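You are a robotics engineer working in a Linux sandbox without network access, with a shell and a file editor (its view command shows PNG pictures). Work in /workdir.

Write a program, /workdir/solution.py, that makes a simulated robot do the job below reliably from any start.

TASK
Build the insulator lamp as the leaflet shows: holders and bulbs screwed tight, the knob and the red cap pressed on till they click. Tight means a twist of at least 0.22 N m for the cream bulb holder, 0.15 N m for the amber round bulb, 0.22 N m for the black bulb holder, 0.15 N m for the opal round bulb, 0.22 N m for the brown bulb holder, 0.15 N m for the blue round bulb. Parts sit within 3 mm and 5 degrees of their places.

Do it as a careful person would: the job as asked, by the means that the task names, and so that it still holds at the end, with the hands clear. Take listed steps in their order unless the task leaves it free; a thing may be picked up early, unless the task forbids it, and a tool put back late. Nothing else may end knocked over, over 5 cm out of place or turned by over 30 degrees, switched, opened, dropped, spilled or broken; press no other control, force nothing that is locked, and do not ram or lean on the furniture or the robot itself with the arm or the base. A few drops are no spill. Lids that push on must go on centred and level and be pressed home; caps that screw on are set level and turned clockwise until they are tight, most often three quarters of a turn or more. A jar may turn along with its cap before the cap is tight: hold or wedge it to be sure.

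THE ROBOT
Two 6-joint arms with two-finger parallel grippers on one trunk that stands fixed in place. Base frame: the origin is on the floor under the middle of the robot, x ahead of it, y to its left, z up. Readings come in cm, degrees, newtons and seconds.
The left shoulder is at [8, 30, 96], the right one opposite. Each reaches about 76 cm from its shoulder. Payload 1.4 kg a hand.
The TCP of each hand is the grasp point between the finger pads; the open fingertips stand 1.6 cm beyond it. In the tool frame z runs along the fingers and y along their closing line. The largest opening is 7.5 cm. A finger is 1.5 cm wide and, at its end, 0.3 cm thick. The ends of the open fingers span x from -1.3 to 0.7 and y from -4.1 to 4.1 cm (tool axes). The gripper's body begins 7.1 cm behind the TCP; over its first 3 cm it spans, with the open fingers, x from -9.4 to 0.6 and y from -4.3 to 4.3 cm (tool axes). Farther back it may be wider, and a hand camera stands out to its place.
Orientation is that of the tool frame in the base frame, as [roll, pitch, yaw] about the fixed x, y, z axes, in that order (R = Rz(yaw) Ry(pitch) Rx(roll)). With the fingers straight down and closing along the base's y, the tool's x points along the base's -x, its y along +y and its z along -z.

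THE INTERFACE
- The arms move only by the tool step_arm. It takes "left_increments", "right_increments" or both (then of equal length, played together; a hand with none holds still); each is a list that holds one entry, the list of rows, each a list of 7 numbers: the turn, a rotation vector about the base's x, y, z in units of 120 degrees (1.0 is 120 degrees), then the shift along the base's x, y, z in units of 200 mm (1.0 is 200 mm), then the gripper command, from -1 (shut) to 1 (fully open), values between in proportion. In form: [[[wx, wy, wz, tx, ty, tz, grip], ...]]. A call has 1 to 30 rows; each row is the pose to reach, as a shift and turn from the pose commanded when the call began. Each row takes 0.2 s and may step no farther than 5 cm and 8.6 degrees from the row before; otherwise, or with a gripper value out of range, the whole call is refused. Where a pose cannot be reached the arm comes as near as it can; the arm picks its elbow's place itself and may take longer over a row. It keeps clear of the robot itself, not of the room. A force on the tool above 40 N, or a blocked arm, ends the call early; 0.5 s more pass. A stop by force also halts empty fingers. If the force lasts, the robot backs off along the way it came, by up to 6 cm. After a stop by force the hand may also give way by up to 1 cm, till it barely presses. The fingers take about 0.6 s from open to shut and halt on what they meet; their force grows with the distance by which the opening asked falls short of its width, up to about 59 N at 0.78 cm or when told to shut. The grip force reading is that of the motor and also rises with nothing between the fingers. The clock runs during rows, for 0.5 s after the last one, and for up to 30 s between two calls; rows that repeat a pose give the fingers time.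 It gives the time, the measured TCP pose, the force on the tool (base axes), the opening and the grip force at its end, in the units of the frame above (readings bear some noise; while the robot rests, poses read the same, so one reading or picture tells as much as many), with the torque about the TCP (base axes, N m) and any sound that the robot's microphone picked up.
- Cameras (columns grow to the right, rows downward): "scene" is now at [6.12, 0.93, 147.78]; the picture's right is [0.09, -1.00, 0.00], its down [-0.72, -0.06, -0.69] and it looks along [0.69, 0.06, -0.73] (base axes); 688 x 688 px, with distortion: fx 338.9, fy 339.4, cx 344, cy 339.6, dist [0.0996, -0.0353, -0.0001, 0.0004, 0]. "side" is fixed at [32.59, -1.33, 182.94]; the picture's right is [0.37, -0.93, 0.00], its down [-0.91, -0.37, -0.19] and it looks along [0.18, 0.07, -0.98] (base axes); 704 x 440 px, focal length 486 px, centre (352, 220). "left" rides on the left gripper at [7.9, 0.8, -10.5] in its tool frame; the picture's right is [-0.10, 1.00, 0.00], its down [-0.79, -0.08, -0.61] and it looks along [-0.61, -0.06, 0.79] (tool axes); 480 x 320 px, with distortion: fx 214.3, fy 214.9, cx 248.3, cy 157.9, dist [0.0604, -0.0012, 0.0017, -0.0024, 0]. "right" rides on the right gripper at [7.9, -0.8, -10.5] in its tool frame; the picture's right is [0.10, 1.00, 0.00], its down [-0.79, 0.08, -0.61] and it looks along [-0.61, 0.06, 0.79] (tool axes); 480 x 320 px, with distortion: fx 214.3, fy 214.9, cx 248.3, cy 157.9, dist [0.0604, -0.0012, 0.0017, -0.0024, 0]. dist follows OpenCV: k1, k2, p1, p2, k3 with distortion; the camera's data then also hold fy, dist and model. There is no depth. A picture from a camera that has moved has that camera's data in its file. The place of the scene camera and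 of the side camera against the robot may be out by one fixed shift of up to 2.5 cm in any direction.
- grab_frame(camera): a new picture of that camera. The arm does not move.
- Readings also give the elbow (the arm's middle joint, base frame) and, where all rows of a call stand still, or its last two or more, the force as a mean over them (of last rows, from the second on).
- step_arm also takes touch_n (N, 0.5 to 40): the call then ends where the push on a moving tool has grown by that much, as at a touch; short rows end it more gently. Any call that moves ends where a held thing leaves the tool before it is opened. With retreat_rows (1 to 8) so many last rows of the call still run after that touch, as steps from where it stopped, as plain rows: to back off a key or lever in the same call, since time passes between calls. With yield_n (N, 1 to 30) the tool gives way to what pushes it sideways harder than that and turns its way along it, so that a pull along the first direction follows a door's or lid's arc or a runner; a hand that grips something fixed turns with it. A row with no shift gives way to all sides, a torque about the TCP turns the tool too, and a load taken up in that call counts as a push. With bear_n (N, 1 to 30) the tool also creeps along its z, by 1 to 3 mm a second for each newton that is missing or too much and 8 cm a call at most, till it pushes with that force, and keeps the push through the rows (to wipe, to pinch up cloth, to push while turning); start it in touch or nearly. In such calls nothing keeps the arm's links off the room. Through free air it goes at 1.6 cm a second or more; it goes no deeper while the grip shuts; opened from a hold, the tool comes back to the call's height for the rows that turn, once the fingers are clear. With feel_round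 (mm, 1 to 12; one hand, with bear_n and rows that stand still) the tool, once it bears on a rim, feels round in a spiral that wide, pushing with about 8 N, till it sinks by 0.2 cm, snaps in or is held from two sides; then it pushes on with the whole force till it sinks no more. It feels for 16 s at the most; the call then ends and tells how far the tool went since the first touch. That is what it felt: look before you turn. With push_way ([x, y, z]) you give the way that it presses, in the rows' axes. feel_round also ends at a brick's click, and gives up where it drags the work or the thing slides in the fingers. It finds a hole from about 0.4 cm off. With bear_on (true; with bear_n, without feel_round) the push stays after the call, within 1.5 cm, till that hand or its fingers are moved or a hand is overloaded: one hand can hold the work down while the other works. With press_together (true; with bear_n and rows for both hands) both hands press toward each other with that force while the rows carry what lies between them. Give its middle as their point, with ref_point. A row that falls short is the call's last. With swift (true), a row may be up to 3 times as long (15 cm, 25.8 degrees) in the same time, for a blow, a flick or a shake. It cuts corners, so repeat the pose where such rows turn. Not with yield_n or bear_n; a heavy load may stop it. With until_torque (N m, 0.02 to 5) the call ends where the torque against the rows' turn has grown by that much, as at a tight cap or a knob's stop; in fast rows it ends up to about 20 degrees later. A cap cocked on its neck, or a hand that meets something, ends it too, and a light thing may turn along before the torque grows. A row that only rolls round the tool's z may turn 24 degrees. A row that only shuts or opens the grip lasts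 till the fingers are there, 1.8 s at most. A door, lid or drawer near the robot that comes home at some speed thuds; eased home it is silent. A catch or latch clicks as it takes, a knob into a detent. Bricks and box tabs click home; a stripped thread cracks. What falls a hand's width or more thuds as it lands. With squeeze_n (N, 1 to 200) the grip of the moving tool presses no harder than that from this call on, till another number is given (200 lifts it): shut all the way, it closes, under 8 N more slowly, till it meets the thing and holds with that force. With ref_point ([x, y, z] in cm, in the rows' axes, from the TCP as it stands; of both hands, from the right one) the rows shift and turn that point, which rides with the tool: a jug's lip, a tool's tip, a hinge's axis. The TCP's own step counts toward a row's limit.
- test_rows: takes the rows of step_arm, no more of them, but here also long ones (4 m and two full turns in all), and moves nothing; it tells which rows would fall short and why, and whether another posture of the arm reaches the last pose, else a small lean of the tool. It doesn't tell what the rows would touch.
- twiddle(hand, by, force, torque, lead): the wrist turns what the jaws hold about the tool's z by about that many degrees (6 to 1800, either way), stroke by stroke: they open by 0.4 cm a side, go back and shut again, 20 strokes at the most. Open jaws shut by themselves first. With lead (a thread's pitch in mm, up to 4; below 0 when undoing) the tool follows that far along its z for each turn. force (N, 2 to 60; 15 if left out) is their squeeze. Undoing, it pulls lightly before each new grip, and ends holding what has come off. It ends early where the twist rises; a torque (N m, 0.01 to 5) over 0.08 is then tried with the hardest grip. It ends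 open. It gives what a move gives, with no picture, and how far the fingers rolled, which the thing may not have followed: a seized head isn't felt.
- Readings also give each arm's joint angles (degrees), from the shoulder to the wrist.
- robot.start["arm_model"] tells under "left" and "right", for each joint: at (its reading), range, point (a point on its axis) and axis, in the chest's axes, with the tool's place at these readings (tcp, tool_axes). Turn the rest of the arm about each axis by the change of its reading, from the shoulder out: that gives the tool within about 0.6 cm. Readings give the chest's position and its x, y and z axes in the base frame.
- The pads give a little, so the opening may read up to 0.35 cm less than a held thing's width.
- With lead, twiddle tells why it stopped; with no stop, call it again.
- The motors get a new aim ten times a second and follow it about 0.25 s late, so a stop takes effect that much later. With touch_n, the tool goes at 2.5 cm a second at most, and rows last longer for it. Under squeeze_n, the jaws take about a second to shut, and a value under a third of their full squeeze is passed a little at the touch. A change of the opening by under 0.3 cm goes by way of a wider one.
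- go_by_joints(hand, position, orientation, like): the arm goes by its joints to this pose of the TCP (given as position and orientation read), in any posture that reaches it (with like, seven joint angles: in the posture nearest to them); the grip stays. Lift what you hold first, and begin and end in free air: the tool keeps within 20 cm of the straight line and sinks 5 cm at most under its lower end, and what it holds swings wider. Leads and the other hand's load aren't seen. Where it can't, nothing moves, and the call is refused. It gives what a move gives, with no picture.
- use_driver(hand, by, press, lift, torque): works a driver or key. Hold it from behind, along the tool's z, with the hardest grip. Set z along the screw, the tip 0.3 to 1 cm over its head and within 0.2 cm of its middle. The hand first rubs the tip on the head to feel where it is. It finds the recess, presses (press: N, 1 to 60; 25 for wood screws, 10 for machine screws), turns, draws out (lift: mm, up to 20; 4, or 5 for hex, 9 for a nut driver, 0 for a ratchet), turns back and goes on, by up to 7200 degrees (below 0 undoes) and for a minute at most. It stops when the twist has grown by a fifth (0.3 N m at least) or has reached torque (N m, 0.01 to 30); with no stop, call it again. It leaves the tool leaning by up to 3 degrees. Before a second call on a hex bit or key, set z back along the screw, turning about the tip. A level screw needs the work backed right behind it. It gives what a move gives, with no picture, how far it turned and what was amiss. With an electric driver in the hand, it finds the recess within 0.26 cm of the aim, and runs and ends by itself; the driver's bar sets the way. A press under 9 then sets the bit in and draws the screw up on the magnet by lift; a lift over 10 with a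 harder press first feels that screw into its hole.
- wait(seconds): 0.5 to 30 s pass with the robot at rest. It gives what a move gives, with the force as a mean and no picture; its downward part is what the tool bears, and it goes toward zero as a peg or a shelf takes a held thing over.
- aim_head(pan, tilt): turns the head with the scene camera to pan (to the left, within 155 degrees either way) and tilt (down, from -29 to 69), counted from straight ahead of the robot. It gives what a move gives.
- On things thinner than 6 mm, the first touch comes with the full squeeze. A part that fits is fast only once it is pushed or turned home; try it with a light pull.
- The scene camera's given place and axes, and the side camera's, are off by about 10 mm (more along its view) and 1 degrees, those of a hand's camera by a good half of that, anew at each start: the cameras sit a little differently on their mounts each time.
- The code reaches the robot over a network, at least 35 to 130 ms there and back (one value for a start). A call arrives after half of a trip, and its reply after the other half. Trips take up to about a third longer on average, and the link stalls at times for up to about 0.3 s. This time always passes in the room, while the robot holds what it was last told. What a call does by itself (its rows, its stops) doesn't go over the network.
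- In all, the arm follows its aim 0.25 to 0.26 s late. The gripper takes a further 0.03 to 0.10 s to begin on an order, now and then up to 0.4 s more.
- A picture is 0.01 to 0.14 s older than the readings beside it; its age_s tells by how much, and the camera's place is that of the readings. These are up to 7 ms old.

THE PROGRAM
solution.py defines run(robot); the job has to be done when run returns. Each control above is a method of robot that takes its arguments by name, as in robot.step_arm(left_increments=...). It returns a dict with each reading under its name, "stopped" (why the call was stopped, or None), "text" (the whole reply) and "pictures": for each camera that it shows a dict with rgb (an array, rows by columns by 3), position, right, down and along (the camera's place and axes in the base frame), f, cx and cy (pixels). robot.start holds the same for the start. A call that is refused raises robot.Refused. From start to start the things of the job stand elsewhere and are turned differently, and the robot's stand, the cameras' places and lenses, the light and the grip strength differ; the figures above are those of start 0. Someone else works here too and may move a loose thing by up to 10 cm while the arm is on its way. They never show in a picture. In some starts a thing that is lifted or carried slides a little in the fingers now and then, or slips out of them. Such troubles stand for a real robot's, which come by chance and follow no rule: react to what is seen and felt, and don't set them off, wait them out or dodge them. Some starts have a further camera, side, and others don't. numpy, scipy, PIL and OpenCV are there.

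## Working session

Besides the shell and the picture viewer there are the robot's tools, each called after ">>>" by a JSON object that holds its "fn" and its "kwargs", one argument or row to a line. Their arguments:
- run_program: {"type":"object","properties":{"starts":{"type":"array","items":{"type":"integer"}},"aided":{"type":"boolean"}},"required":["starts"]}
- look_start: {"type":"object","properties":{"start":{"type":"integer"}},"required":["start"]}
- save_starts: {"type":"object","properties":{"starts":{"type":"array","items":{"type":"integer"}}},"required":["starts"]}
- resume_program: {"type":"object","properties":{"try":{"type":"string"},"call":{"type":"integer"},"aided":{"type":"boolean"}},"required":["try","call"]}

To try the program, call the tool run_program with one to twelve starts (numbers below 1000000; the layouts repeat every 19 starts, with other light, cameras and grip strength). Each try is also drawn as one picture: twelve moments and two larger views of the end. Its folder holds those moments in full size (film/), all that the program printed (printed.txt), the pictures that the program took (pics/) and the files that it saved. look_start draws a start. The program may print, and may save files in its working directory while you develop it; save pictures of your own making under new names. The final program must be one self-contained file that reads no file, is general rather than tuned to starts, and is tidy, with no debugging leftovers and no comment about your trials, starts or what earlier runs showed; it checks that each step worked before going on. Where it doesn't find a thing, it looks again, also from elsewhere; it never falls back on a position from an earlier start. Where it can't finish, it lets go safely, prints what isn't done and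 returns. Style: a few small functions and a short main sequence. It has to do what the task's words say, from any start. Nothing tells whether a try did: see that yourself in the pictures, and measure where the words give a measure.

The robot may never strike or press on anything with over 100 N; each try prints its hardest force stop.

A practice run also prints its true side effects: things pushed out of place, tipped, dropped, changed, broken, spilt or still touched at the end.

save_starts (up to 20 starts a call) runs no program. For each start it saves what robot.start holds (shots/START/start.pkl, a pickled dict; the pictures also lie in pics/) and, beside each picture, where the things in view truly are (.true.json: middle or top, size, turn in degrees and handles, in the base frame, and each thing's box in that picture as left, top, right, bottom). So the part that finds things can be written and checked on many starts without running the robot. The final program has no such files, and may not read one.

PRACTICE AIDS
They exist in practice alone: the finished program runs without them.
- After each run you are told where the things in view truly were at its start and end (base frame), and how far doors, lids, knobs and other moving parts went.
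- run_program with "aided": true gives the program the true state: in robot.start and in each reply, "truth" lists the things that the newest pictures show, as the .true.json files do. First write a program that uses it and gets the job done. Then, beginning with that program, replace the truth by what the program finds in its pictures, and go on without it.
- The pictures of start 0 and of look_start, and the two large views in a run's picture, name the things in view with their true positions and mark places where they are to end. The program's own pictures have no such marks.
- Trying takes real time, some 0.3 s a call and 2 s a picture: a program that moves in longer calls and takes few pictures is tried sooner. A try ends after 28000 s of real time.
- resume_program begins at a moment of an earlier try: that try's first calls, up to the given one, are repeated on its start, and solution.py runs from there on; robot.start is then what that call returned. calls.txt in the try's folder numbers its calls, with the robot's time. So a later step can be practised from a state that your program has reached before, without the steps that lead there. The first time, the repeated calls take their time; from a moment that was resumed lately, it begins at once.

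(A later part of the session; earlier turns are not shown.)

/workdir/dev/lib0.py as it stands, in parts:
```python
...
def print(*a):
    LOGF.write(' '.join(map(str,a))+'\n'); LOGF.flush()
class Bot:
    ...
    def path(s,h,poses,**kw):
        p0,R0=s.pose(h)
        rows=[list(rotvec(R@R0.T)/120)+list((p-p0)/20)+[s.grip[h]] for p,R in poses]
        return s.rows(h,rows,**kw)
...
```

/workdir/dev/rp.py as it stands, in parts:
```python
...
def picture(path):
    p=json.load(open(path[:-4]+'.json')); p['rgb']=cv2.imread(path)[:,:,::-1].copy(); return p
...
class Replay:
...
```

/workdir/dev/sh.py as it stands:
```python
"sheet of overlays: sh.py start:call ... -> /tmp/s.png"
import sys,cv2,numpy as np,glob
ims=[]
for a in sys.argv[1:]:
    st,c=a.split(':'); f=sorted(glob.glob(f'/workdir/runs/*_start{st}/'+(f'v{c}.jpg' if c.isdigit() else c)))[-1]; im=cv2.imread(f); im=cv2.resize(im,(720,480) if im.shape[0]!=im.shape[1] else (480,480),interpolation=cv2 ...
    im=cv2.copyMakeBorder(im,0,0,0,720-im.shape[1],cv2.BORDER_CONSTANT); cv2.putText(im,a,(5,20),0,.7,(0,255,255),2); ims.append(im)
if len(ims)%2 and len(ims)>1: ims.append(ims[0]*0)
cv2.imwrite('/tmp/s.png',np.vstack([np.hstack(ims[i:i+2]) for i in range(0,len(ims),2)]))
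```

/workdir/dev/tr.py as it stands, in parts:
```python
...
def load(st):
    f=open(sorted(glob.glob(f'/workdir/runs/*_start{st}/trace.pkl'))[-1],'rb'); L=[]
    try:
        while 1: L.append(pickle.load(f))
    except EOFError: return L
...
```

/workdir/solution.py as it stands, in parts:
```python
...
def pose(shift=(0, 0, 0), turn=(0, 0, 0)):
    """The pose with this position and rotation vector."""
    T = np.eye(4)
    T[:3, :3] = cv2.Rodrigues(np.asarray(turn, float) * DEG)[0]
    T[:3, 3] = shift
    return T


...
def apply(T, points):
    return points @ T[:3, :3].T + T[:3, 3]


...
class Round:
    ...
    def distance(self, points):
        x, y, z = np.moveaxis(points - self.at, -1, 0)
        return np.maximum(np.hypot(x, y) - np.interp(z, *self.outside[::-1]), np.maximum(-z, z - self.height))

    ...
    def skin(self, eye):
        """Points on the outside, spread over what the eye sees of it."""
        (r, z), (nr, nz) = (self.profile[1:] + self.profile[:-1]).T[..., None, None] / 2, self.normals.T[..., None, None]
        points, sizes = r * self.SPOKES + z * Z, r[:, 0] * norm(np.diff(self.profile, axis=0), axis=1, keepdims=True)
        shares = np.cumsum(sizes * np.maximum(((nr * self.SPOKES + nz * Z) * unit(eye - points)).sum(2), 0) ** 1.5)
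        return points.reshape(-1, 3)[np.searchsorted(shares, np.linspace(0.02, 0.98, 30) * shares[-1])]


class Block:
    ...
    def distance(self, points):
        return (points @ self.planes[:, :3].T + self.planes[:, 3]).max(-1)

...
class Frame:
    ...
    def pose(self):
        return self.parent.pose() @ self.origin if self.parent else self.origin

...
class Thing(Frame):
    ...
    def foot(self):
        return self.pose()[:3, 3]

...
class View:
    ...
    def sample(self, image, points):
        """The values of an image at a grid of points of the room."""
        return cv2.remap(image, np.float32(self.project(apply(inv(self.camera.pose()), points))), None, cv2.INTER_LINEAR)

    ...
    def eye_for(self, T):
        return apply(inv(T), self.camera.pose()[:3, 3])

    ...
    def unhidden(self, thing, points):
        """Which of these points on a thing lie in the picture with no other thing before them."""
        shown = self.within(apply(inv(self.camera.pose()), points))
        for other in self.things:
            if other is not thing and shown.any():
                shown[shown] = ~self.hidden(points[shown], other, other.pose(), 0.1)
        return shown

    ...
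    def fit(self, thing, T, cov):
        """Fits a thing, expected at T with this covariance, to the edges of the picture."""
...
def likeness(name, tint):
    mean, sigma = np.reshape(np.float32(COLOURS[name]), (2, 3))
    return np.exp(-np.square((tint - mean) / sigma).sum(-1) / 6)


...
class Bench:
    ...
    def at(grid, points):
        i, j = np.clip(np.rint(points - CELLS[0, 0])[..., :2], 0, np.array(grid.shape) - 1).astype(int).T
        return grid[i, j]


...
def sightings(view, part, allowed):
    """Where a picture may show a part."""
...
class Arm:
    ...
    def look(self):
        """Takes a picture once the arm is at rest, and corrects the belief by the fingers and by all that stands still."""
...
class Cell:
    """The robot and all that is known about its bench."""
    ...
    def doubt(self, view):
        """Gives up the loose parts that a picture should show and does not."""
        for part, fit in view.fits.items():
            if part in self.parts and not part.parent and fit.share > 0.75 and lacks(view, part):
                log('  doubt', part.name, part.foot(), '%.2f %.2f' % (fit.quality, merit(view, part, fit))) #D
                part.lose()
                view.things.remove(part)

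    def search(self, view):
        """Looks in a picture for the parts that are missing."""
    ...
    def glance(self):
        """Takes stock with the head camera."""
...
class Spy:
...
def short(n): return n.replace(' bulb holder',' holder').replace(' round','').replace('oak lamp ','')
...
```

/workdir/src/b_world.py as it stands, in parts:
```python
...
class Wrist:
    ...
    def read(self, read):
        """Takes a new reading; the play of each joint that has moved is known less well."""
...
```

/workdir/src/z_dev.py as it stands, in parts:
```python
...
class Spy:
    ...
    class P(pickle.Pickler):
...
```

```bash
cd /workdir; cat > /tmp/t10.py <<'EOF'
"all sightings (true and phantom) with their skin samples, in the scene picture and two hand pictures"
import os; os.environ['OMP_NUM_THREADS']='1'; os.environ['OPENBLAS_NUM_THREADS']='1'
import sys; sys.path.insert(0,'/workdir/dev'); import rp,numpy as np,cv2,pickle,glob,time
G=rp.load(os.environ.get('SOL','/workdir/solution.py')); ns=G.ns; Z=G.Z; ns['log']=lambda *a:0; norm=np.linalg.norm
OUT=[]; _m=G.merit; REC=[None]
def merit(v,part,fit):
    if REC[0]:
        T=v.camera.pose()@fit.seen_from; sk=G.apply(T,part.shape.skin(v.eye_for(T))); sk=sk[v.unhidden(part,sk)]; c=G.apply(T,part.shape.centre)
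        L=[(norm((c-t['centre'])[:2]),G.short(t['name'])) for t in truth]+[(norm((c-q.foot())[:2]),q.name) for q in cell.parts[:2]]; d,nm=min(L)
        if len(sk)>3: OUT.append(dict(tag=REC[0],name=part.name,q=fit.quality,share=fit.share,up=T[2,2],d=d,near=nm,c=c,skin=v.sample(v.tint,sk[None])[0]))
    return _m(v,part,fit)
ns['merit']=merit
for run in sys.argv[2:]:
    run=glob.glob('/workdir/runs/01[3468]_start'+run)[-1]
    t0=time.time(); R=rp.Replay(run); truth=R.start.pop('truth',None); spy=G.Spy(R); cell=G.Cell(spy); pics=[(t[0],t[2]['camera']) for t in R.T if t[1]=='grab_frame' and t[0]<int(glob.glob(run+'/ck_0_*')[0].split('_')[-1][:-4])]
    R.wait=lambda **k:dict(cell.reply,stopped=None,text='')
    for i,(n,cam) in enumerate(pics):
        p=rp.picture(R.files[n]); R.grab_frame=lambda camera:dict(pictures={camera:p})
        if cam=='scene': v=cell.glance()
        else: v=cell.arms[cam=='right'].look(); cell.doubt(v); cell.search(v)
        if i in(0,1,3,7,9):
            REC[0]=(run[-2:],n,cam); things=v.things; v.things=[t for t in things if t not in cell.parts]
            def allowed(point,slack): return cell.bench.at(cell.bench.off_top,point)<=1+slack and (slack or all(t.shape.distance(G.apply(np.linalg.inv(t.pose()),point*[1,1,0]+75*Z))>.7 for t in (cell.base,cell.rack)))
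            for part in {q.name:q for q in cell.parts}.values():
                was=part.lost; part.lost=i==0 and part.name in('cream holder','steel collar','brass cup') and int(run[-1])%3==0; list(G.sightings(v,part,allowed)); part.lost=was
            REC[0]=None; v.things=things
    print(run[-2:],len(OUT),'%.0fs'%(time.time()-t0),end='; ',flush=True)
    pickle.dump(OUT,open(sys.argv[1],'wb'))
EOF
timeout 570 python /tmp/t10.py /tmp/d1.pkl 39 40 41 42 43 44 45 46 49 50 51 57 & timeout 570 python /tmp/t10.py /tmp/d2.pkl 29 30 31 32 33 34 35 36 37 38 21 23 25; wait
```

```text
39 591 58s; 29 596 66s; 40 1196 55s; 30 1196 51s; 41 1591 20s; 31 1568 21s; 42 1988 26s; 32 1955 28s; 43 2581 47s; 44 2951 20s; 33 2542 67s; 45 3324 26s; 34 2939 24s; 35 3329 18s; 46 3943 30s; 36 3928 32s; 49 4551 29s; 37 4316 18s; 50 5151 28s; 38 4681 18s; 51 5534 18s; 21 5070 23s; 57 5906 18s; 23 5694 31s; 25 6064 17s; 
```

```bash
cd /workdir; cat > /tmp/t11.py <<'EOF'
import sys,pickle,numpy as np,collections; sys.path.insert(0,'/workdir/dev'); import rp
G=rp.load('/workdir/solution.py'); D=pickle.load(open('/tmp/d1.pkl','rb'))+pickle.load(open('/tmp/d2.pkl','rb')); np.set_printoptions(precision=2,suppress=True,linewidth=200)
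D=[d for d in D if d['share']>.5]
for d in D: d['med']=np.median(d['skin'],0); d['bare']=np.exp(-np.square((d['skin']-[0,0,-.05])/[.04,.07,.3]).sum(1)/2).mean(); d['true']=d['near']==d['name'] and d['d']<1.5 and d['up']>.9; d['ph']=d['d']>5
if __name__=='__main__':
 for name in G.COLOURS:
    for scene in (1,0):
        L=[d for d in D if d['name']==name and (d['tag'][2]=='scene')==scene]; T=[d for d in L if d['true'] and d['q']>.45]; P=[d for d in L if d['ph'] and d['q']*np.sqrt(G.likeness(name,d['med']))>.35]
        m=np.array([d['med'] for d in T])
        print(f'{name:16}' if scene else ' '*16,len(T),m.mean(0),m.std(0),'q',np.percentile([d['q'] for d in T],[5,50]),'bare',np.percentile([d['bare'] for d in T],[50,95]),'| ph',len(P),P and 'q%s bare%s'%(np.percentile([d['q'] for d in P],[50,95]),np.percentile([d['bare'] for d in P],[5,50])))
EOF
python /tmp/t11.py
```

```text
red cap          25 [ 0.58  0.11 -0.33] [0.18 0.06 0.27] q [0.84 0.94] bare [0. 0.] | ph 0 []
                 77 [ 0.68  0.11 -0.47] [0.26 0.07 0.23] q [0.76 0.89] bare [0. 0.] | ph 16 q[0.58 0.78] bare[0.   0.02]
black knob       25 [-0.14  0.25 -0.46] [0.02 0.03 0.27] q [0.97 0.99] bare [0.01 0.02] | ph 9 q[0.52 0.64] bare[0. 0.]
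                 83 [-0.1   0.22 -0.72] [0.03 0.05 0.2 ] q [0.85 0.97] bare [0.01 0.03] | ph 48 q[0.51 0.66] bare[0.   0.01]
brass cup        48 [-0.12 -0.06  0.47] [0.07 0.18 0.2 ] q [0.69 0.8 ] bare [0.   0.02] | ph 233 q[0.47 0.63] bare[0.15 0.47]
                 185 [-0.02 -0.19  0.11] [0.1  0.21 0.35] q [0.68 0.82] bare [0.   0.06] | ph 72 q[0.49 0.73] bare[0.01 0.21]
brown insulator  18 [ 0.    0.15 -0.16] [0.03 0.04 0.12] q [0.58 0.78] bare [0.04 0.17] | ph 10 q[0.44 0.44] bare[0.38 0.52]
                 75 [ 0.07  0.13 -0.43] [0.04 0.03 0.2 ] q [0.71 0.76] bare [0.01 0.05] | ph 29 q[0.44 0.56] bare[0.03 0.13]
white insulator  30 [-0.16  0.23  0.57] [0.01 0.02 0.07] q [0.58 0.66] bare [0.   0.01] | ph 11 q[0.43 0.52] bare[0. 0.]
                 71 [-0.1   0.19  0.3 ] [0.02 0.03 0.15] q [0.51 0.67] bare [0.02 0.07] | ph 8 q[0.44 0.51] bare[0.   0.02]
green insulator  23 [-0.33  0.11 -0.03] [0.03 0.04 0.13] q [0.73 0.8 ] bare [0. 0.] | ph 0 []
                 78 [-0.35  0.06 -0.3 ] [0.07 0.04 0.19] q [0.65 0.77] bare [0. 0.] | ph 0 []
copper sleeve    18 [ 0.16 -0.01 -0.05] [0.08 0.05 0.22] q [0.64 0.77] bare [0.01 0.15] | ph 1 q[0.54 0.54] bare[0.01 0.01]
                 90 [ 0.31 -0.15 -0.42] [0.12 0.1  0.3 ] q [0.51 0.82] bare [0.   0.07] | ph 13 q[0.49 0.56] bare[0. 0.]
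steel collar     17 [-0.14  0.22  0.42] [0.03 0.03 0.2 ] q [0.79 0.85] bare [0.06 0.17] | ph 232 q[0.53 0.71] bare[0. 0.]
                 66 [-0.1   0.17  0.19] [0.04 0.06 0.26] q [0.7 0.8] bare [0.12 0.38] | ph 79 q[0.45 0.56] bare[0.   0.01]
cream holder     15 [-0.09  0.05  0.09] [0.01 0.02 0.07] q [0.53 0.65] bare [0.09 0.21] | ph 263 q[0.46 0.62] bare[0.11 0.58]
                 77 [-0.07  0.03  0.1 ] [0.01 0.02 0.09] q [0.57 0.67] bare [0.24 0.41] | ph 23 q[0.44 0.5 ] bare[0.16 0.51]
black holder     18 [-0.04  0.06 -0.89] [0.01 0.02 0.15] q [0.59 0.66] bare [0.05 0.15] | ph 5 q[0.5  0.52] bare[0.01 0.02]
                 96 [-0.03  0.09 -1.09] [0.02 0.03 0.14] q [0.53 0.7 ] bare [0.02 0.04] | ph 0 []
brown holder     17 [ 0.21 -0.08 -0.61] [0.04 0.03 0.07] q [0.59 0.65] bare [0.01 0.05] | ph 0 []
                 87 [ 0.29 -0.13 -0.7 ] [0.04 0.03 0.1 ] q [0.49 0.67] bare [0.   0.01] | ph 2 q[0.48 0.49] bare[0.01 0.01]
amber bulb       22 [ 0.23 -0.45 -0.19] [0.02 0.04 0.04] q [0.78 0.85] bare [0.02 0.04] | ph 0 []
                 79 [ 0.28 -0.53 -0.29] [0.02 0.09 0.07] q [0.65 0.81] bare [0.01 0.03] | ph 0 []
opal bulb        15 [-0.15  0.23  0.38] [0.01 0.02 0.04] q [0.8  0.88] bare [0.   0.01] | ph 27 q[0.45 0.56] bare[0. 0.]
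                 78 [-0.11  0.21  0.3 ] [0.02 0.02 0.07] q [0.71 0.83] bare [0.01 0.02] | ph 33 q[0.41 0.49] bare[0.   0.01]
blue bulb        21 [-0.48  0.56 -0.13] [0.03 0.02 0.06] q [0.82 0.87] bare [0.   0.01] | ph 0 []
                 135 [-0.47  0.55 -0.21] [0.06 0.05 0.09] q [0.76 0.87] bare [0.   0.02] | ph 1 q[0.49 0.49] bare[0.13 0.13]
```

```bash
cd /workdir; cat > /tmp/t12.py <<'EOF'
exec(open('/tmp/t11.py').read().split("if __name__")[0])
C={
    "red cap": (0.68, 0.1, -0.45, 0.3, 0.12, 0.45),
    "black knob": (-0.11, 0.23, -0.65, 0.06, 0.08, 0.4),
    "brass cup": (-0.02, -0.2, 0.18, 0.12, 0.24, 0.45),
    "brown insulator": (0.06, 0.14, -0.38, 0.1, 0.08, 0.45),
    "white insulator": (-0.13, 0.2, 0.38, 0.06, 0.07, 0.33),
    "green insulator": (-0.36, 0.06, -0.25, 0.15, 0.1, 0.5),
    "copper sleeve": (0.3, -0.14, -0.38, 0.15, 0.15, 0.45),
    "steel collar": (-0.1, 0.17, 0.18, 0.07, 0.1, 0.42),
    "cream holder": (-0.08, 0.03, 0.1, 0.04, 0.06, 0.28),
    "black holder": (-0.03, 0.09, -1.05, 0.07, 0.1, 0.35),
    "brown holder": (0.27, -0.12, -0.67, 0.09, 0.1, 0.3),
    "amber bulb": (0.26, -0.52, -0.26, 0.09, 0.2, 0.25),
    "opal bulb": (-0.13, 0.21, 0.33, 0.06, 0.07, 0.25),
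    "blue bulb": (-0.48, 0.55, -0.18, 0.15, 0.13, 0.3)}
TYP=dict(cap=.9,knob=.95,cup=.8,collar=.82,sleeve=.78,bulb=.85,insulator=.72,holder=.67)
def like(n,t): m,s=np.reshape(C[n],(2,3)); return np.exp(-np.square((t-m)/s).sum(-1)/6)
def w0(d): return d['q']*np.sqrt(G.likeness(d['name'],d['med']))*min(1,.5+.6*d['share'])*(1 if d['up']>.9 else .9)/.75
def w1(d):
    bare=np.exp(-np.square((d['skin']-[0,0,-.05])/[.035,.07,.3]).sum(1)/2).mean()
    return d['q']/TYP[d['name'].split()[-1]]*np.sqrt(like(d['name'],d['med'])*(1-bare))*min(1,.5+.6*d['share'])*(1 if d['up']>.9 else .85)
for name in C:
  s=f'{name:16}'
  for w in (w0,w1):
    T=collections.defaultdict(float); P=collections.defaultdict(float); O=collections.defaultdict(float); L=collections.defaultdict(float)
    for d in D:
        if d['name']!=name: continue
        if d['true']: k=d['tag']+tuple((d['c'][:2]/6).round()); T[k]=max(T[k],w(d))
        elif d['ph'] and d['up']>.9: P[d['tag']]=max(P[d['tag']],w(d))
        elif d['ph']: L[d['tag']]=max(L[d['tag']],w(d))
    s+=' | true %s ph %s ly %s'%(np.percentile(list(T.values()),[5,15,50]),np.percentile(list(P.values())+[0],[50,90,100]),np.percentile(list(L.values()) or [0],[50,100]))
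  print(s)
E=pickle.load(open('/tmp/col.pkl','rb'))
for name in C: print(name,np.percentile([like(name,np.median(d['new'],0)) for d in E if d['name']==name and d['q']>.5 and d['share']>.5 and len(d['new'])>5],[0,1,10]),end='; ')
EOF
python /tmp/t12.py
```

```text
red cap          | true [0.8  0.88 1.04] ph [0.38 0.56 0.66] ly [0. 0.] | true [0.7  0.79 0.9 ] ph [0.26 0.42 0.52] ly [0. 0.]
black knob       | true [0.9  1.1  1.22] ph [0.48 0.64 0.74] ly [0. 0.] | true [0.7  0.85 0.96] ph [0.35 0.48 0.56] ly [0. 0.]
brass cup        | true [0.59 0.67 0.89] ph [0.53 0.63 0.66] ly [0.63 0.69] | true [0.63 0.69 0.84] ph [0.4  0.58 0.65] ly [0.47 0.56]
brown insulator  | true [0.81 0.92 0.98] ph [0.42 0.52 0.67] ly [0. 0.] | true [0.81 0.92 1.  ] ph [0.33 0.48 0.66] ly [0. 0.]
white insulator  | true [0.5  0.66 0.82] ph [0.36 0.51 0.68] ly [0. 0.] | true [0.53 0.7  0.84] ph [0.38 0.54 0.73] ly [0. 0.]
green insulator  | true [0.59 0.83 0.97] ph [0.27 0.38 0.47] ly [0. 0.] | true [0.6  0.9  1.03] ph [0.27 0.41 0.5 ] ly [0. 0.]
copper sleeve    | true [0.42 0.66 0.96] ph [0.35 0.55 0.75] ly [0. 0.] | true [0.52 0.75 0.92] ph [0.33 0.55 0.74] ly [0. 0.]
steel collar     | true [0.68 0.8  0.97] ph [0.5  0.65 0.81] ly [0.83 0.9 ] | true [0.61 0.73 0.85] ph [0.46 0.59 0.75] ly [0.71 0.79]
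cream holder     | true [0.7  0.76 0.87] ph [0.41 0.5  0.59] ly [0.7  0.72] | true [0.68 0.74 0.88] ph [0.32 0.44 0.55] ly [0.56 0.67]
black holder     | true [0.68 0.76 0.9 ] ph [0.39 0.47 0.51] ly [0. 0.] | true [0.76 0.83 0.99] ph [0.35 0.45 0.53] ly [0. 0.]
brown holder     | true [0.58 0.68 0.86] ph [0.19 0.41 0.49] ly [0. 0.] | true [0.68 0.77 0.95] ph [0.2  0.48 0.58] ly [0. 0.]
amber bulb       | true [0.68 0.97 1.07] ph [0.15 0.25 0.31] ly [0. 0.] | true [0.59 0.84 0.93] ph [0.1  0.19 0.26] ly [0. 0.]
opal bulb        | true [0.86 0.97 1.07] ph [0.42 0.56 0.68] ly [0. 0.] | true [0.77 0.86 0.96] ph [0.36 0.51 0.62] ly [0. 0.]
blue bulb        | true [0.83 1.   1.13] ph [0.05 0.25 0.53] ly [0. 0.] | true [0.75 0.89 0.99] ph [0.04 0.22 0.44] ly [0. 0.]
red cap [0.34 0.46 0.54]; black knob [0.19 0.25 0.45]; brass cup [0.2  0.32 0.43]; brown insulator [0.32 0.33 0.62]; white insulator [0.21 0.24 0.5 ]; green insulator [0.49 0.51 0.68]; copper sleeve [0.17 0.23 0.53]; steel collar [0.1  0.16 0.41]; cream holder [0.23 0.33 0.71]; black holder [0.41 0.48 0.78]; brown holder [0.34 0.38 0.72]; amber bulb [0.   0.05 0.79]; opal bulb [0.37 0.57 0.81]; blue bulb [0.09 0.54 0.91]; 
```

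```bash
cd /workdir; cat > /tmp/t13.py <<'EOF'
exec(open('/tmp/t12.py').read().split("for name in C:")[0])
E=pickle.load(open('/tmp/col.pkl','rb'))
def m(d):
    bare=np.exp(-np.square((d['new']-[0,0,-.05])/[.035,.07,.3]).sum(1)/2).mean()
    return d['q']/TYP[d['name'].split()[-1]]*np.sqrt(like(d['name'],np.median(d['new'],0))*(1-bare))
for name in C:
    print(f'{name:16}',end='')
    for on in (False,True):
        L=[m(d) for d in E if d['name']==name and d['share']>(.6 if on else .75) and len(d['new'])>3 and d['on']==on]
        print(len(L),np.sort(L)[:6],np.median(L or [0]).round(2),end=' | ')
    print()
EOF
python /tmp/t13.py
```

```text
red cap         83 [0.54 0.58 0.63 0.65 0.67 0.67] 0.88 | 19 [0.48 0.49 0.53 0.57 0.57 0.57] 0.66 | 
black knob      78 [0.39 0.59 0.59 0.62 0.63 0.65] 0.95 | 23 [0.44 0.45 0.47 0.55 0.61 0.65] 0.69 | 
brass cup       172 [0.27 0.37 0.54 0.62 0.63 0.64] 0.88 | 6 [0.38 0.4  0.47 0.51 0.55 0.58] 0.49 | 
brown insulator 58 [0.74 0.79 0.81 0.82 0.85 0.86] 1.0 | 12 [0.55 0.69 0.76 0.77 0.79 0.8 ] 0.8 | 
white insulator 97 [0.18 0.3  0.33 0.36 0.37 0.38] 0.84 | 23 [0.55 0.57 0.6  0.65 0.68 0.69] 0.85 | 
green insulator 65 [0.75 0.77 0.8  0.81 0.83 0.83] 0.98 | 11 [0.73 0.75 0.75 0.76 0.79 0.81] 0.81 | 
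copper sleeve   85 [0.2  0.24 0.27 0.33 0.34 0.37] 0.87 | 3 [0.09 0.64 0.96] 0.64 | 
steel collar    79 [0.26 0.31 0.34 0.41 0.43 0.44] 0.81 | 0 [] 0.0 | 
cream holder    94 [0.31 0.38 0.41 0.56 0.57 0.6 ] 0.86 | 7 [0.48 0.62 0.66 0.75 0.85 0.95] 0.75 | 
black holder    106 [0.55 0.56 0.58 0.62 0.63 0.67] 1.03 | 1 [1.01] 1.01 | 
brown holder    98 [0.58 0.61 0.63 0.64 0.7  0.72] 0.99 | 0 [] 0.0 | 
amber bulb      89 [0.57 0.68 0.73 0.73 0.74 0.77] 0.92 | 0 [] 0.0 | 
opal bulb       88 [0.46 0.54 0.56 0.62 0.63 0.71] 0.92 | 0 [] 0.0 | 
blue bulb       90 [0.74 0.77 0.78 0.81 0.82 0.84] 0.99 | 0 [] 0.0 | 
```

```bash
cd /workdir; python dev/cl.py runs/016_start40 3 3 | cut -c1-260; python dev/sh.py 40:319
```

```text
== 3 #136 t270
 PICK brass cup right [39.26 12.75 74.] cost 1.39 tilt 50 yaw 50
  FIT  cost 1.82 tilt 50 yaw 36 |  SLID #152 q0.58 rel[-0.58 -0.49] t0  sink [0.29 0.22 10.77]  sink [0.26 0.11 10.7 ]  sink [0.2 0.3 10.7]  sink [0.37 0.12 10.78]  sink [0.57 0.35 10.71]  sink [-0.04 -0.11 10.7 ]  sink [-0.04 0.31 10.67]  sink [0.31 -0.11 10.
  FIT  cost 3.37 tilt 51 yaw 36 #173 q0.67 rel[-0.64 -0.54] t1  sink [0.12 -0.04 10.73]  sink [-0.07 -0.04 10.82]  sink [-0.08 0.21 10.78]  sink [0.14 -0.01 10.7 ]  sink [0.31 0.36 10.76] |  SLID  sink [-0.73 -0.35 0.08] |  SLID
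 SET DOWN brass cup [36. 12. 74.] [0. 0. 1.] cost 1.42 7 False tilt 49 yaw 55
 PICK brass cup right [35.94 11.94 74.] cost 1.38 tilt 50 yaw 55
  FIT  cost 1.42 tilt 51 yaw 36 #238 q0.68 rel[-0.51 -0.44] t2  sink [0.27 0.18 10.77]  sink [0.15 0.23 10.73]  sink [0.25 0.3 10.73]  sink [0.42 0.05 10.74]  sink [0.58 0.37 10.82]  sink [0.01 -0.18 10.72]  sink [0.08 0.22 10.72]  sink [0.26 -0.16 10.71]  sin
  FIT  cost 1.89 tilt 50 yaw 36 #259 q0.69 rel[-0.56 -0.53] t1  sink [0.2 0.33 10.74]  sink [0.07 0.22 10.74]  sink [0.1 0.41 10.74]  sink [0.18 0.35 10.7 ]  sink [0.45 0.55 10.77]  sink [-0.08 0.16 10.73]  sink [-0.12 0.46 10.73]  sink [0.13 0.07 10.7 ]  sink
 SET DOWN brass cup [36. 12. 74.] [0. 0. 1.] cost 1.65 0 False tilt 51 yaw 55
 PICK brass cup right [36.16 12.38 74.] cost 1.38 tilt 50 yaw 55
  FIT  cost 2.69 tilt 50 yaw 36 #305 q0.69 rel[-0.07 -0.13] t1 |  SLID  sink [-0.28 -0.08 -0.05]
  FIT  cost inf tilt 66 yaw -4
 SET DOWN brass cup [36. 12. 74.] [0. 0. 1.] cost 2.05 15 False tilt 51 yaw 55 |  SLID | TROUBLE the brass cup did not stay where it was put 
 PICK brass cup right [36.56 13.1 74.] cost 1.38 tilt 50 yaw 55
  FIT  cost 1.44 tilt 51 yaw 36 #354 q0.59 rel[ 0.07 -0.04] t0 |  SLID  sink [-0.05 0.11 -0.03]
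  FIT  cost 0.50 tilt 63 yaw 31 |  SLID #369 q0.71 rel[-0.4  -0.38] t1  sink [0.37 0.4 10.79]  sink [0.14 0.18 10.77]  sink [0.18 0.44 10.77]  sink [0.35 0.24 10.79]  sink [0.6 0.55 10.77] |  SLID  sink [-0.56 -0.13 0.14]
```

View /tmp/s.png

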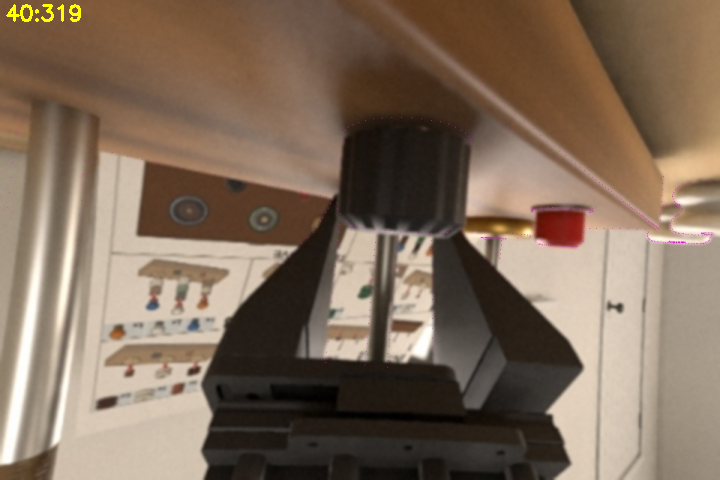

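```bash
cd /workdir; awk '/====== 3/,/====== 4/' runs/016_start40/dbg.txt | grep -E "held|look|SLID|PICK|FIT|  at|unclear" | cut -c1-190 | head -28; python dev/sh.py 40:147 40:150 40:152 40:238 2>&1 | tail -1; ls runs/016_start40/v1[45]*
```

```text
PICK brass cup right [39.26 12.75 74.  ] cost 1.39 tilt 50 yaw 50
  look #140 q 0.67 m 0.63 s 1.00 [39.23 12.74 74.  ] err[-0.17  0.14  0.  ] tilt 0 z 74.0 base err[-0.21  0.26] rc77 bk77 bb72 bc75 n11
  at [-0.09  0.03  0.07] 0.61 #145 t296 F[-0.5 -0.4 -0.4] T[ 0.01 -0.03  0.01] w5.7 g0.0
  held #148 q 0.57/0.60 moved [-0.06  0.   -0.05] [-0.01  0.56] axis [0.84 1.55] err[-0.26  0.08  0.11] tilt 1 z 78.8 base err[-0.23  0.25] rc56 bk75 bb75 bc59 n9
FIT Step(name='brass cup', peg='long rod', seat=0) cost 1.82 tilt 50 yaw 36
  held #150 q 0.60/0.66 moved [-0.05  0.    0.03] [ 0.08 -0.05] axis [-0.05 -0.59] err[-0.21 -0.13  0.11] tilt 1 z 91.7 base err[-0.16  0.08] bc77 bb78 n4
  SLID
  held #152 q 0.58/0.73 moved [-0.62  0.03  0.12] [ 1.15 -0.24] axis [ 0.4  -1.12] err[-0.74 -0.43  0.23] tilt 0 z 90.2 base err[-0.16  0.06] bc67 bb77 n4
  held #169 q 0.62/0.69 moved [-0.04  0.   -0.  ] [-0.11  0.98] axis [-1.25 -0.01] err[-0.78 -0.46  0.23] tilt 2 z 90.7 base err[-0.18  0.06] bc77 bb83 n3
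FIT Step(name='brass cup', peg='long rod', seat=0) cost 3.37 tilt 51 yaw 36
  held #171 q 0.69/0.69 moved [-0.03  0.    0.  ] [0.01 0.27] axis [0.52 0.9 ] err[-0.89 -0.43  0.19] tilt 2 z 90.5 base err[-0.2   0.08] bc64 bb79 n3
  held #173 q 0.67/0.67 moved [-0.01 -0.    0.  ] [-0.03  0.13] axis [0.45 0.25] err[-0.84 -0.46  0.24] tilt 1 z 89.7 base err[-0.2   0.08] bc66 bb79 n4
  SLID
  held #209 q 0.00/0.80 moved [ 0.48  0.28 -0.18] [ -0.18 -27.8 ] axis [-22.02 -16.97] err[-0.75 -0.05 -0.07] tilt 1 z 78.2 base err[-0.24  0.12] bb77 rc70 bk56 bc49 n6
  SLID
  held #212 q 0.38/0.67 moved [-0.54 -0.25  0.38] [ 0.79 32.21] axis [2.69 1.48] err[-0.93 -0.54  0.08] tilt 1 z 90.4 base err[-0.24  0.11] bc65 bb77 n4
  held #215 q 0.63/0.63 moved [ 0.01 -0.01 -0.02] [-0.35  0.67] axis [3.69 5.89] err[-0.76 -0.66  0.16] tilt 4 z 81.1 base err[-0.25  0.13] rc53 bk72 bb70 bc85 n9
  held #217 q 0.61/0.68 moved [ 0.01 -0.   -0.01] [-0.27  0.25] axis [3.76 6.22] err[-0.81 -0.59  0.09] tilt 4 z 77.4 base err[-0.26  0.15] rc55 bk60 bb63 bc82 n9
  look #223 q 0.39 m 0.35 s 1.00 [35.94 11.94 74.  ] err[-0.86 -0.56  0.  ] tilt 0 z 74.0 base err[-0.27  0.15] rc54 bk72 bb68 bc58 n11
PICK brass cup right [35.94 11.94 74.  ] cost 1.38 tilt 50 yaw 55
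  look #225 q 0.36 m 0.34 s 0.97 [35.94 11.94 74.  ] err[-0.86 -0.56  0.  ] tilt 0 z 74.0 base err[-0.28  0.15] rc78 bk77 bb70 bc76 n11
  at [-0.02  0.   -0.14] 0.66 #231 t460 F[ 0.2 -0.3  1.6] T[-0.01 -0.02  0.  ] w5.73 g0.0
  held #234 q 0.67/0.67 moved [-0.07  0.02  0.09] [0.86 0.86] axis [1.99 1.42] err[-0.66 -0.43  0.15] tilt 1 z 78.7 base err[-0.28  0.16] rc64 bk72 bb71 bc56 n10
FIT Step(name='brass cup', peg='long rod', seat=0) cost 1.42 tilt 51 yaw 36
  held #236 q 0.66/0.66 moved [-0.02  0.    0.04] [ 0.23 -0.81] axis [-1.2  -1.22] err[-0.77 -0.45  0.1 ] tilt 3 z 92.2 base err[-0.25  0.07] bc85 bb82 n4
  held #238 q 0.68/0.68 moved [-0.01  0.    0.02] [ 0.07 -0.35] axis [-0.25 -0.53] err[-0.75 -0.38  0.23] tilt 2 z 90.0 base err[-0.24  0.06] bc66 bb79 n4
  held #255 q 0.74/0.74 moved [-0.02  0.    0.01] [0.04 0.26] axis [-1.34 -0.94] err[-0.8  -0.45  0.16] tilt 2 z 91.0 base err[-0.25  0.06] bc80 bb81 n3
FIT Step(name='brass cup', peg='long rod', seat=0) cost 1.89 tilt 50 yaw 36
IndexError: list index out of range
runs/016_start40/v140.jpg
runs/016_start40/v148.jpg
runs/016_start40/v150.jpg
runs/016_start40/v152.jpg
```

```bash
cd /workdir; python - <<'EOF'
import cv2,numpy as np
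ims=[]
for c in (148,150,152,238):
    im=cv2.imread(f'runs/016_start40/v{c}.jpg'); h,w=im.shape[:2]; im=cv2.resize(im[200:400,330:660],None,fx=2.2,fy=2.2,interpolation=cv2.INTER_CUBIC); cv2.putText(im,str(c),(5,25),0,.8,(0,255,255),2); ims.append(im)
cv2.imwrite('/tmp/s.png',np.vstack([np.hstack(ims[:2]),np.hstack(ims[2:])]))
EOF
```

```text
(no output)
```

View /tmp/s.png

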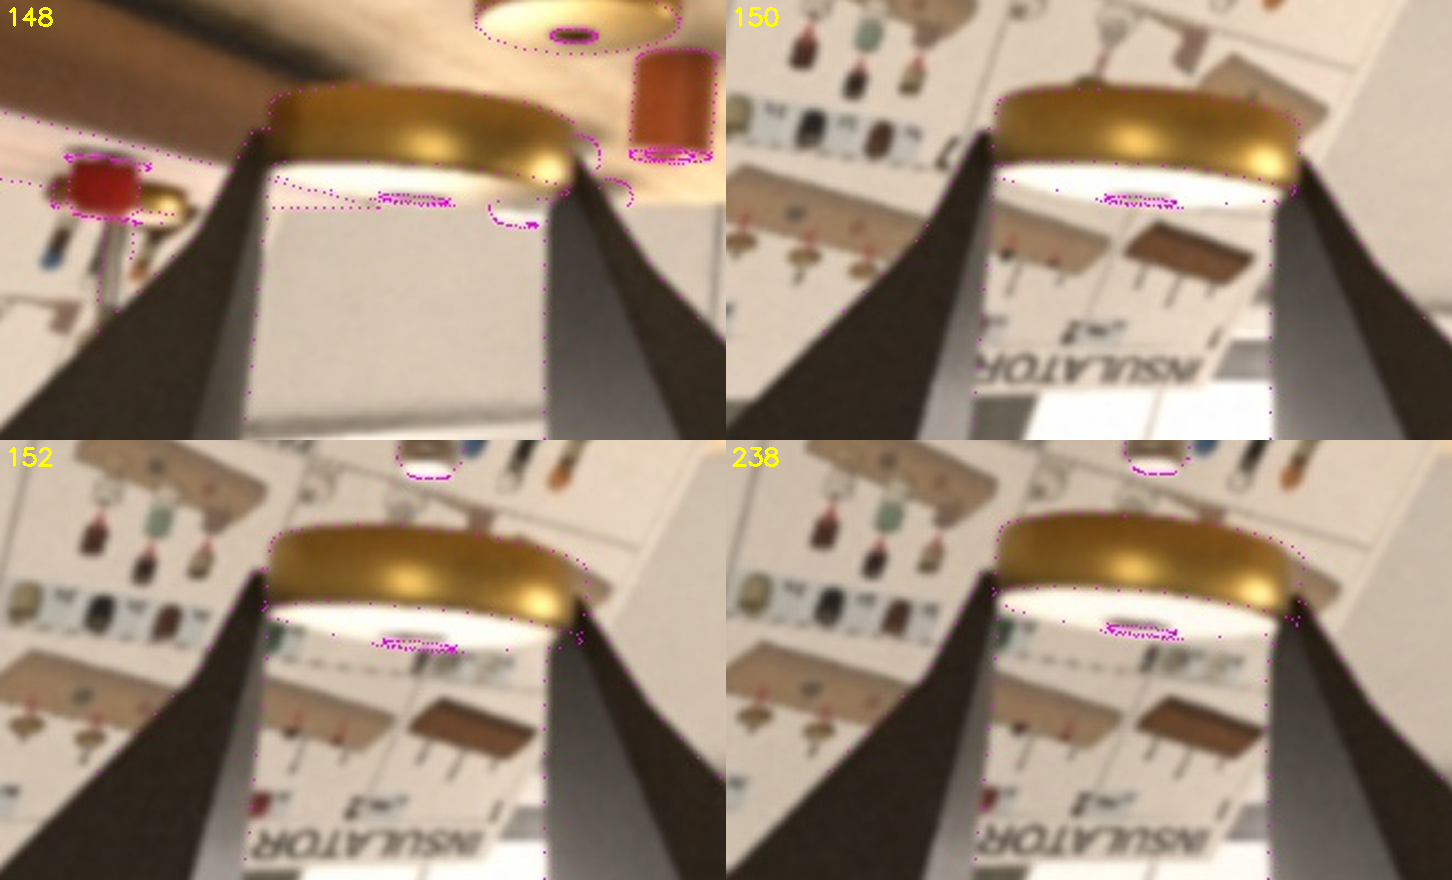

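```bash
cd /workdir; python - <<'EOF'
import glob,re,numpy as np
np.set_printoptions(precision=2,suppress=True,linewidth=200)
def v(s): return np.array(s.split(),float)
for f in sorted(glob.glob('runs/01[46]_start*/dbg.txt')):
    L=open(f).read().split('\n'); name=''; prev=None
    for i,l in enumerate(L):
        if l.startswith('PICK'): name=' '.join(l.split()[1:3]); tilt=re.search(r'tilt (\S+)',l)[1]; prev=None
        if l.startswith('  held'):
            m=re.search(r'#(\d+) q (\S+) moved \[(.*?)\] \[(.*?)\]',l); e=re.search(r'err\[(.*?)\] tilt (\d+).*base err\[(.*?)\]',l); rel=e and (v(e[1])-np.r_[v(e[3]),0])
            if L[i-1].startswith('  SLID'): print(f[5:16],m[1],name,tilt,m[2],v(m[3]),v(m[4]).round(),'err',prev,'->',rel)
            prev=rel
EOF
```

```text
014_start29 118 brass cup 50 0.65/0.77 [-0.77 -0.08  0.15] [0. 1.] err [ 0.04 -0.19  0.01] -> [-0.37 -0.67  0.23]
014_start29 372 white insulator 30 0.33/0.69 [-0.67 -0.08  0.09] [-1. 13.] err [-0.08  0.1   0.18] -> [-0.05  0.17  0.16]
014_start30 271 white insulator 30 0.25/0.63 [-0.06  0.   -0.25] [0. 1.] err [-0.13  0.13  0.21] -> [-0.17  0.09  0.18]
014_start30 378 white insulator 45 0.06/0.69 [-0.34 -0.01 -0.37] [-0.  5.] err [-0.14  0.34  0.04] -> [-0.01  0.13  0.09]
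016_start40 152 brass cup 50 0.58/0.73 [-0.62  0.03  0.12] [ 1. -0.] err [-0.05 -0.21  0.11] -> [-0.58 -0.49  0.23]
016_start40 209 brass cup 50 0.00/0.80 [ 0.48  0.28 -0.18] [ -0. -28.] err [-0.64 -0.54  0.24] -> [-0.51 -0.17 -0.07]
016_start40 212 brass cup 50 0.38/0.67 [-0.54 -0.25  0.38] [ 1. 32.] err [-0.51 -0.17 -0.07] -> [-0.69 -0.65  0.08]
016_start40 319 brass cup 50 0.00/0.67 [-0.28  0.06 -0.02] [ 2. 19.] err [-0.07 -0.13  0.11] -> [-0.1  -0.05  0.08]
016_start40 324 brass cup 50 0.36/0.74 [-0.28 -0.18 -0.44] [ -1. -14.] err [ 0.07 -0.08  0.45] -> [-0.17 -0.65  0.15]
016_start40 362 brass cup 50 0.00/0.73 [-0.43  0.07 -0.27] [ 0. 14.] err [ 0.07 -0.04  0.06] -> [-0.22  0.01 -0.19]
016_start40 367 brass cup 50 0.53/0.67 [-0.13 -0.06  0.48] [  1. -13.] err [-0.21 -0.24 -0.37] -> [-0.39 -0.3   0.14]
016_start40 383 brass cup 50 0.41/0.64 [ 0.15 -0.07 -0.31] [-1. -2.] err [-0.4  -0.38  0.22] -> [-0.19 -0.17 -0.19]
016_start40 465 white insulator 35 0.31/0.57 [-0.04 -0.01 -0.25] [-1. -2.] err [-0.09  0.05  0.06] -> [-0.04  0.05  0.1 ]
016_start42 259 white insulator 30 0.52/0.64 [-0.16  0.    0.07] [-0.  2.] err [-0.03 -0.02  0.05] -> [-0.03  0.03  0.04]
016_start43 147 brass cup 50 0.51/0.66 [-0.56 -0.02  0.1 ] [1. 2.] err None -> [-0.21 -0.19  0.17]
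016_start44 67 black knob 45 0.54/0.71 [-0.08 -0.08 -0.38] [-3. 18.] err None -> None
016_start44 69 black knob 45 0.37/0.90 [-0.    0.03  0.52] [  3. -17.] err None -> None
016_start44 97 brass cup 45 0.47/0.65 [-0.24  0.    0.06] [-0. -3.] err [0.13 0.24 0.03] -> [-0.04  0.    0.08]
016_start44 119 brass cup 50 0.53/0.70 [-0.39  0.01 -0.43] [ 0. 13.] err None -> [-0.23  0.05 -0.38]
016_start44 121 brass cup 50 0.36/0.73 [ 0.16 -0.01  0.5 ] [ -0. -14.] err [-0.23  0.05 -0.38] -> [ 0.05 -0.09  0.16]
016_start44 197 brass cup 50 0.53/0.68 [ 0.12 -0.02 -0.42] [-0.  0.] err [-0.07 -0.02  0.03] -> [ 0.01 -0.05 -0.41]
016_start44 221 brown insulator 50 0.59/0.72 [-0.21 -0.03  0.03] [ 0. -1.] err [ 0.21 -0.03  0.09] -> [-0.03 -0.01  0.06]
016_start45 333 white insulator 50 0.06/0.73 [-0.04 -0.   -0.42] [-0. -0.] err [ 0.16  0.03 -0.02] -> [-0.06  0.08  0.06]
016_start46 191 brass cup 50 0.00/0.71 [-0.18 -0.01 -0.13] [ 1. 15.] err [ 0.05 -0.03  0.04] -> [ 0.04  0.   -0.04]
016_start46 965 amber bulb 30 0.60/0.75 [-0.08 -0.17  0.34] [-2. -3.] err None -> [-0.05  0.16 -0.09]
016_start46 991 amber bulb 40 0.38/0.78 [ 0.02 -0.39  0.56] [-4. -6.] err None -> [ 0.06 -0.09  0.03]
016_start46 1133 opal bulb 45 0.49/0.76 [-0.32 -0.28  0.5 ] [-3. -2.] err None -> [-0.17 -0.02 -0.  ]
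016_start46 1269 blue bulb 45 0.62/0.80 [-0.36 -0.12  0.07] [-1.  0.] err [ 0.01 -0.2   0.23] -> [ 0.08 -0.05 -0.03]
016_start49 156 brass cup 50 0.45/0.59 [-0.45  0.04  0.1 ] [2. 2.] err [ 0.29 -0.08  0.01] -> [0.03 0.03 0.07]
016_start49 234 white insulator 30 0.47/0.60 [-0.35  0.03  0.16] [1. 3.] err [ 0.09 -0.05  0.11] -> [-0.07  0.11  0.2 ]
016_start49 544 black holder 40 0.59/0.80 [-0.4  -0.02  0.11] [-1.  4.] err [ 0.33 -0.07 -0.11] -> [0.05 0.02 0.03]
016_start49 911 amber bulb 45 0.45/0.71 [-0.31 -0.03  0.46] [-0. -2.] err None -> [ 0.   -0.08  0.01]
016_start50 175 brass cup 50 0.48/0.64 [-0.02 -0.02  0.02] [ 1. -7.] err [ 0.07 -0.02  0.14] -> [ 0.03 -0.02  0.07]
016_start51 150 brass cup 50 0.00/0.68 [-0.19 -0.02 -0.27] [-0. 12.] err [ 0.11 -0.06  0.06] -> [ 0.05 -0.01 -0.29]
016_start57 137 brass cup 50 0.63/0.77 [-0.73  0.1   0.11] [-0.  2.] err None -> [-0.44  0.21  0.15]
```

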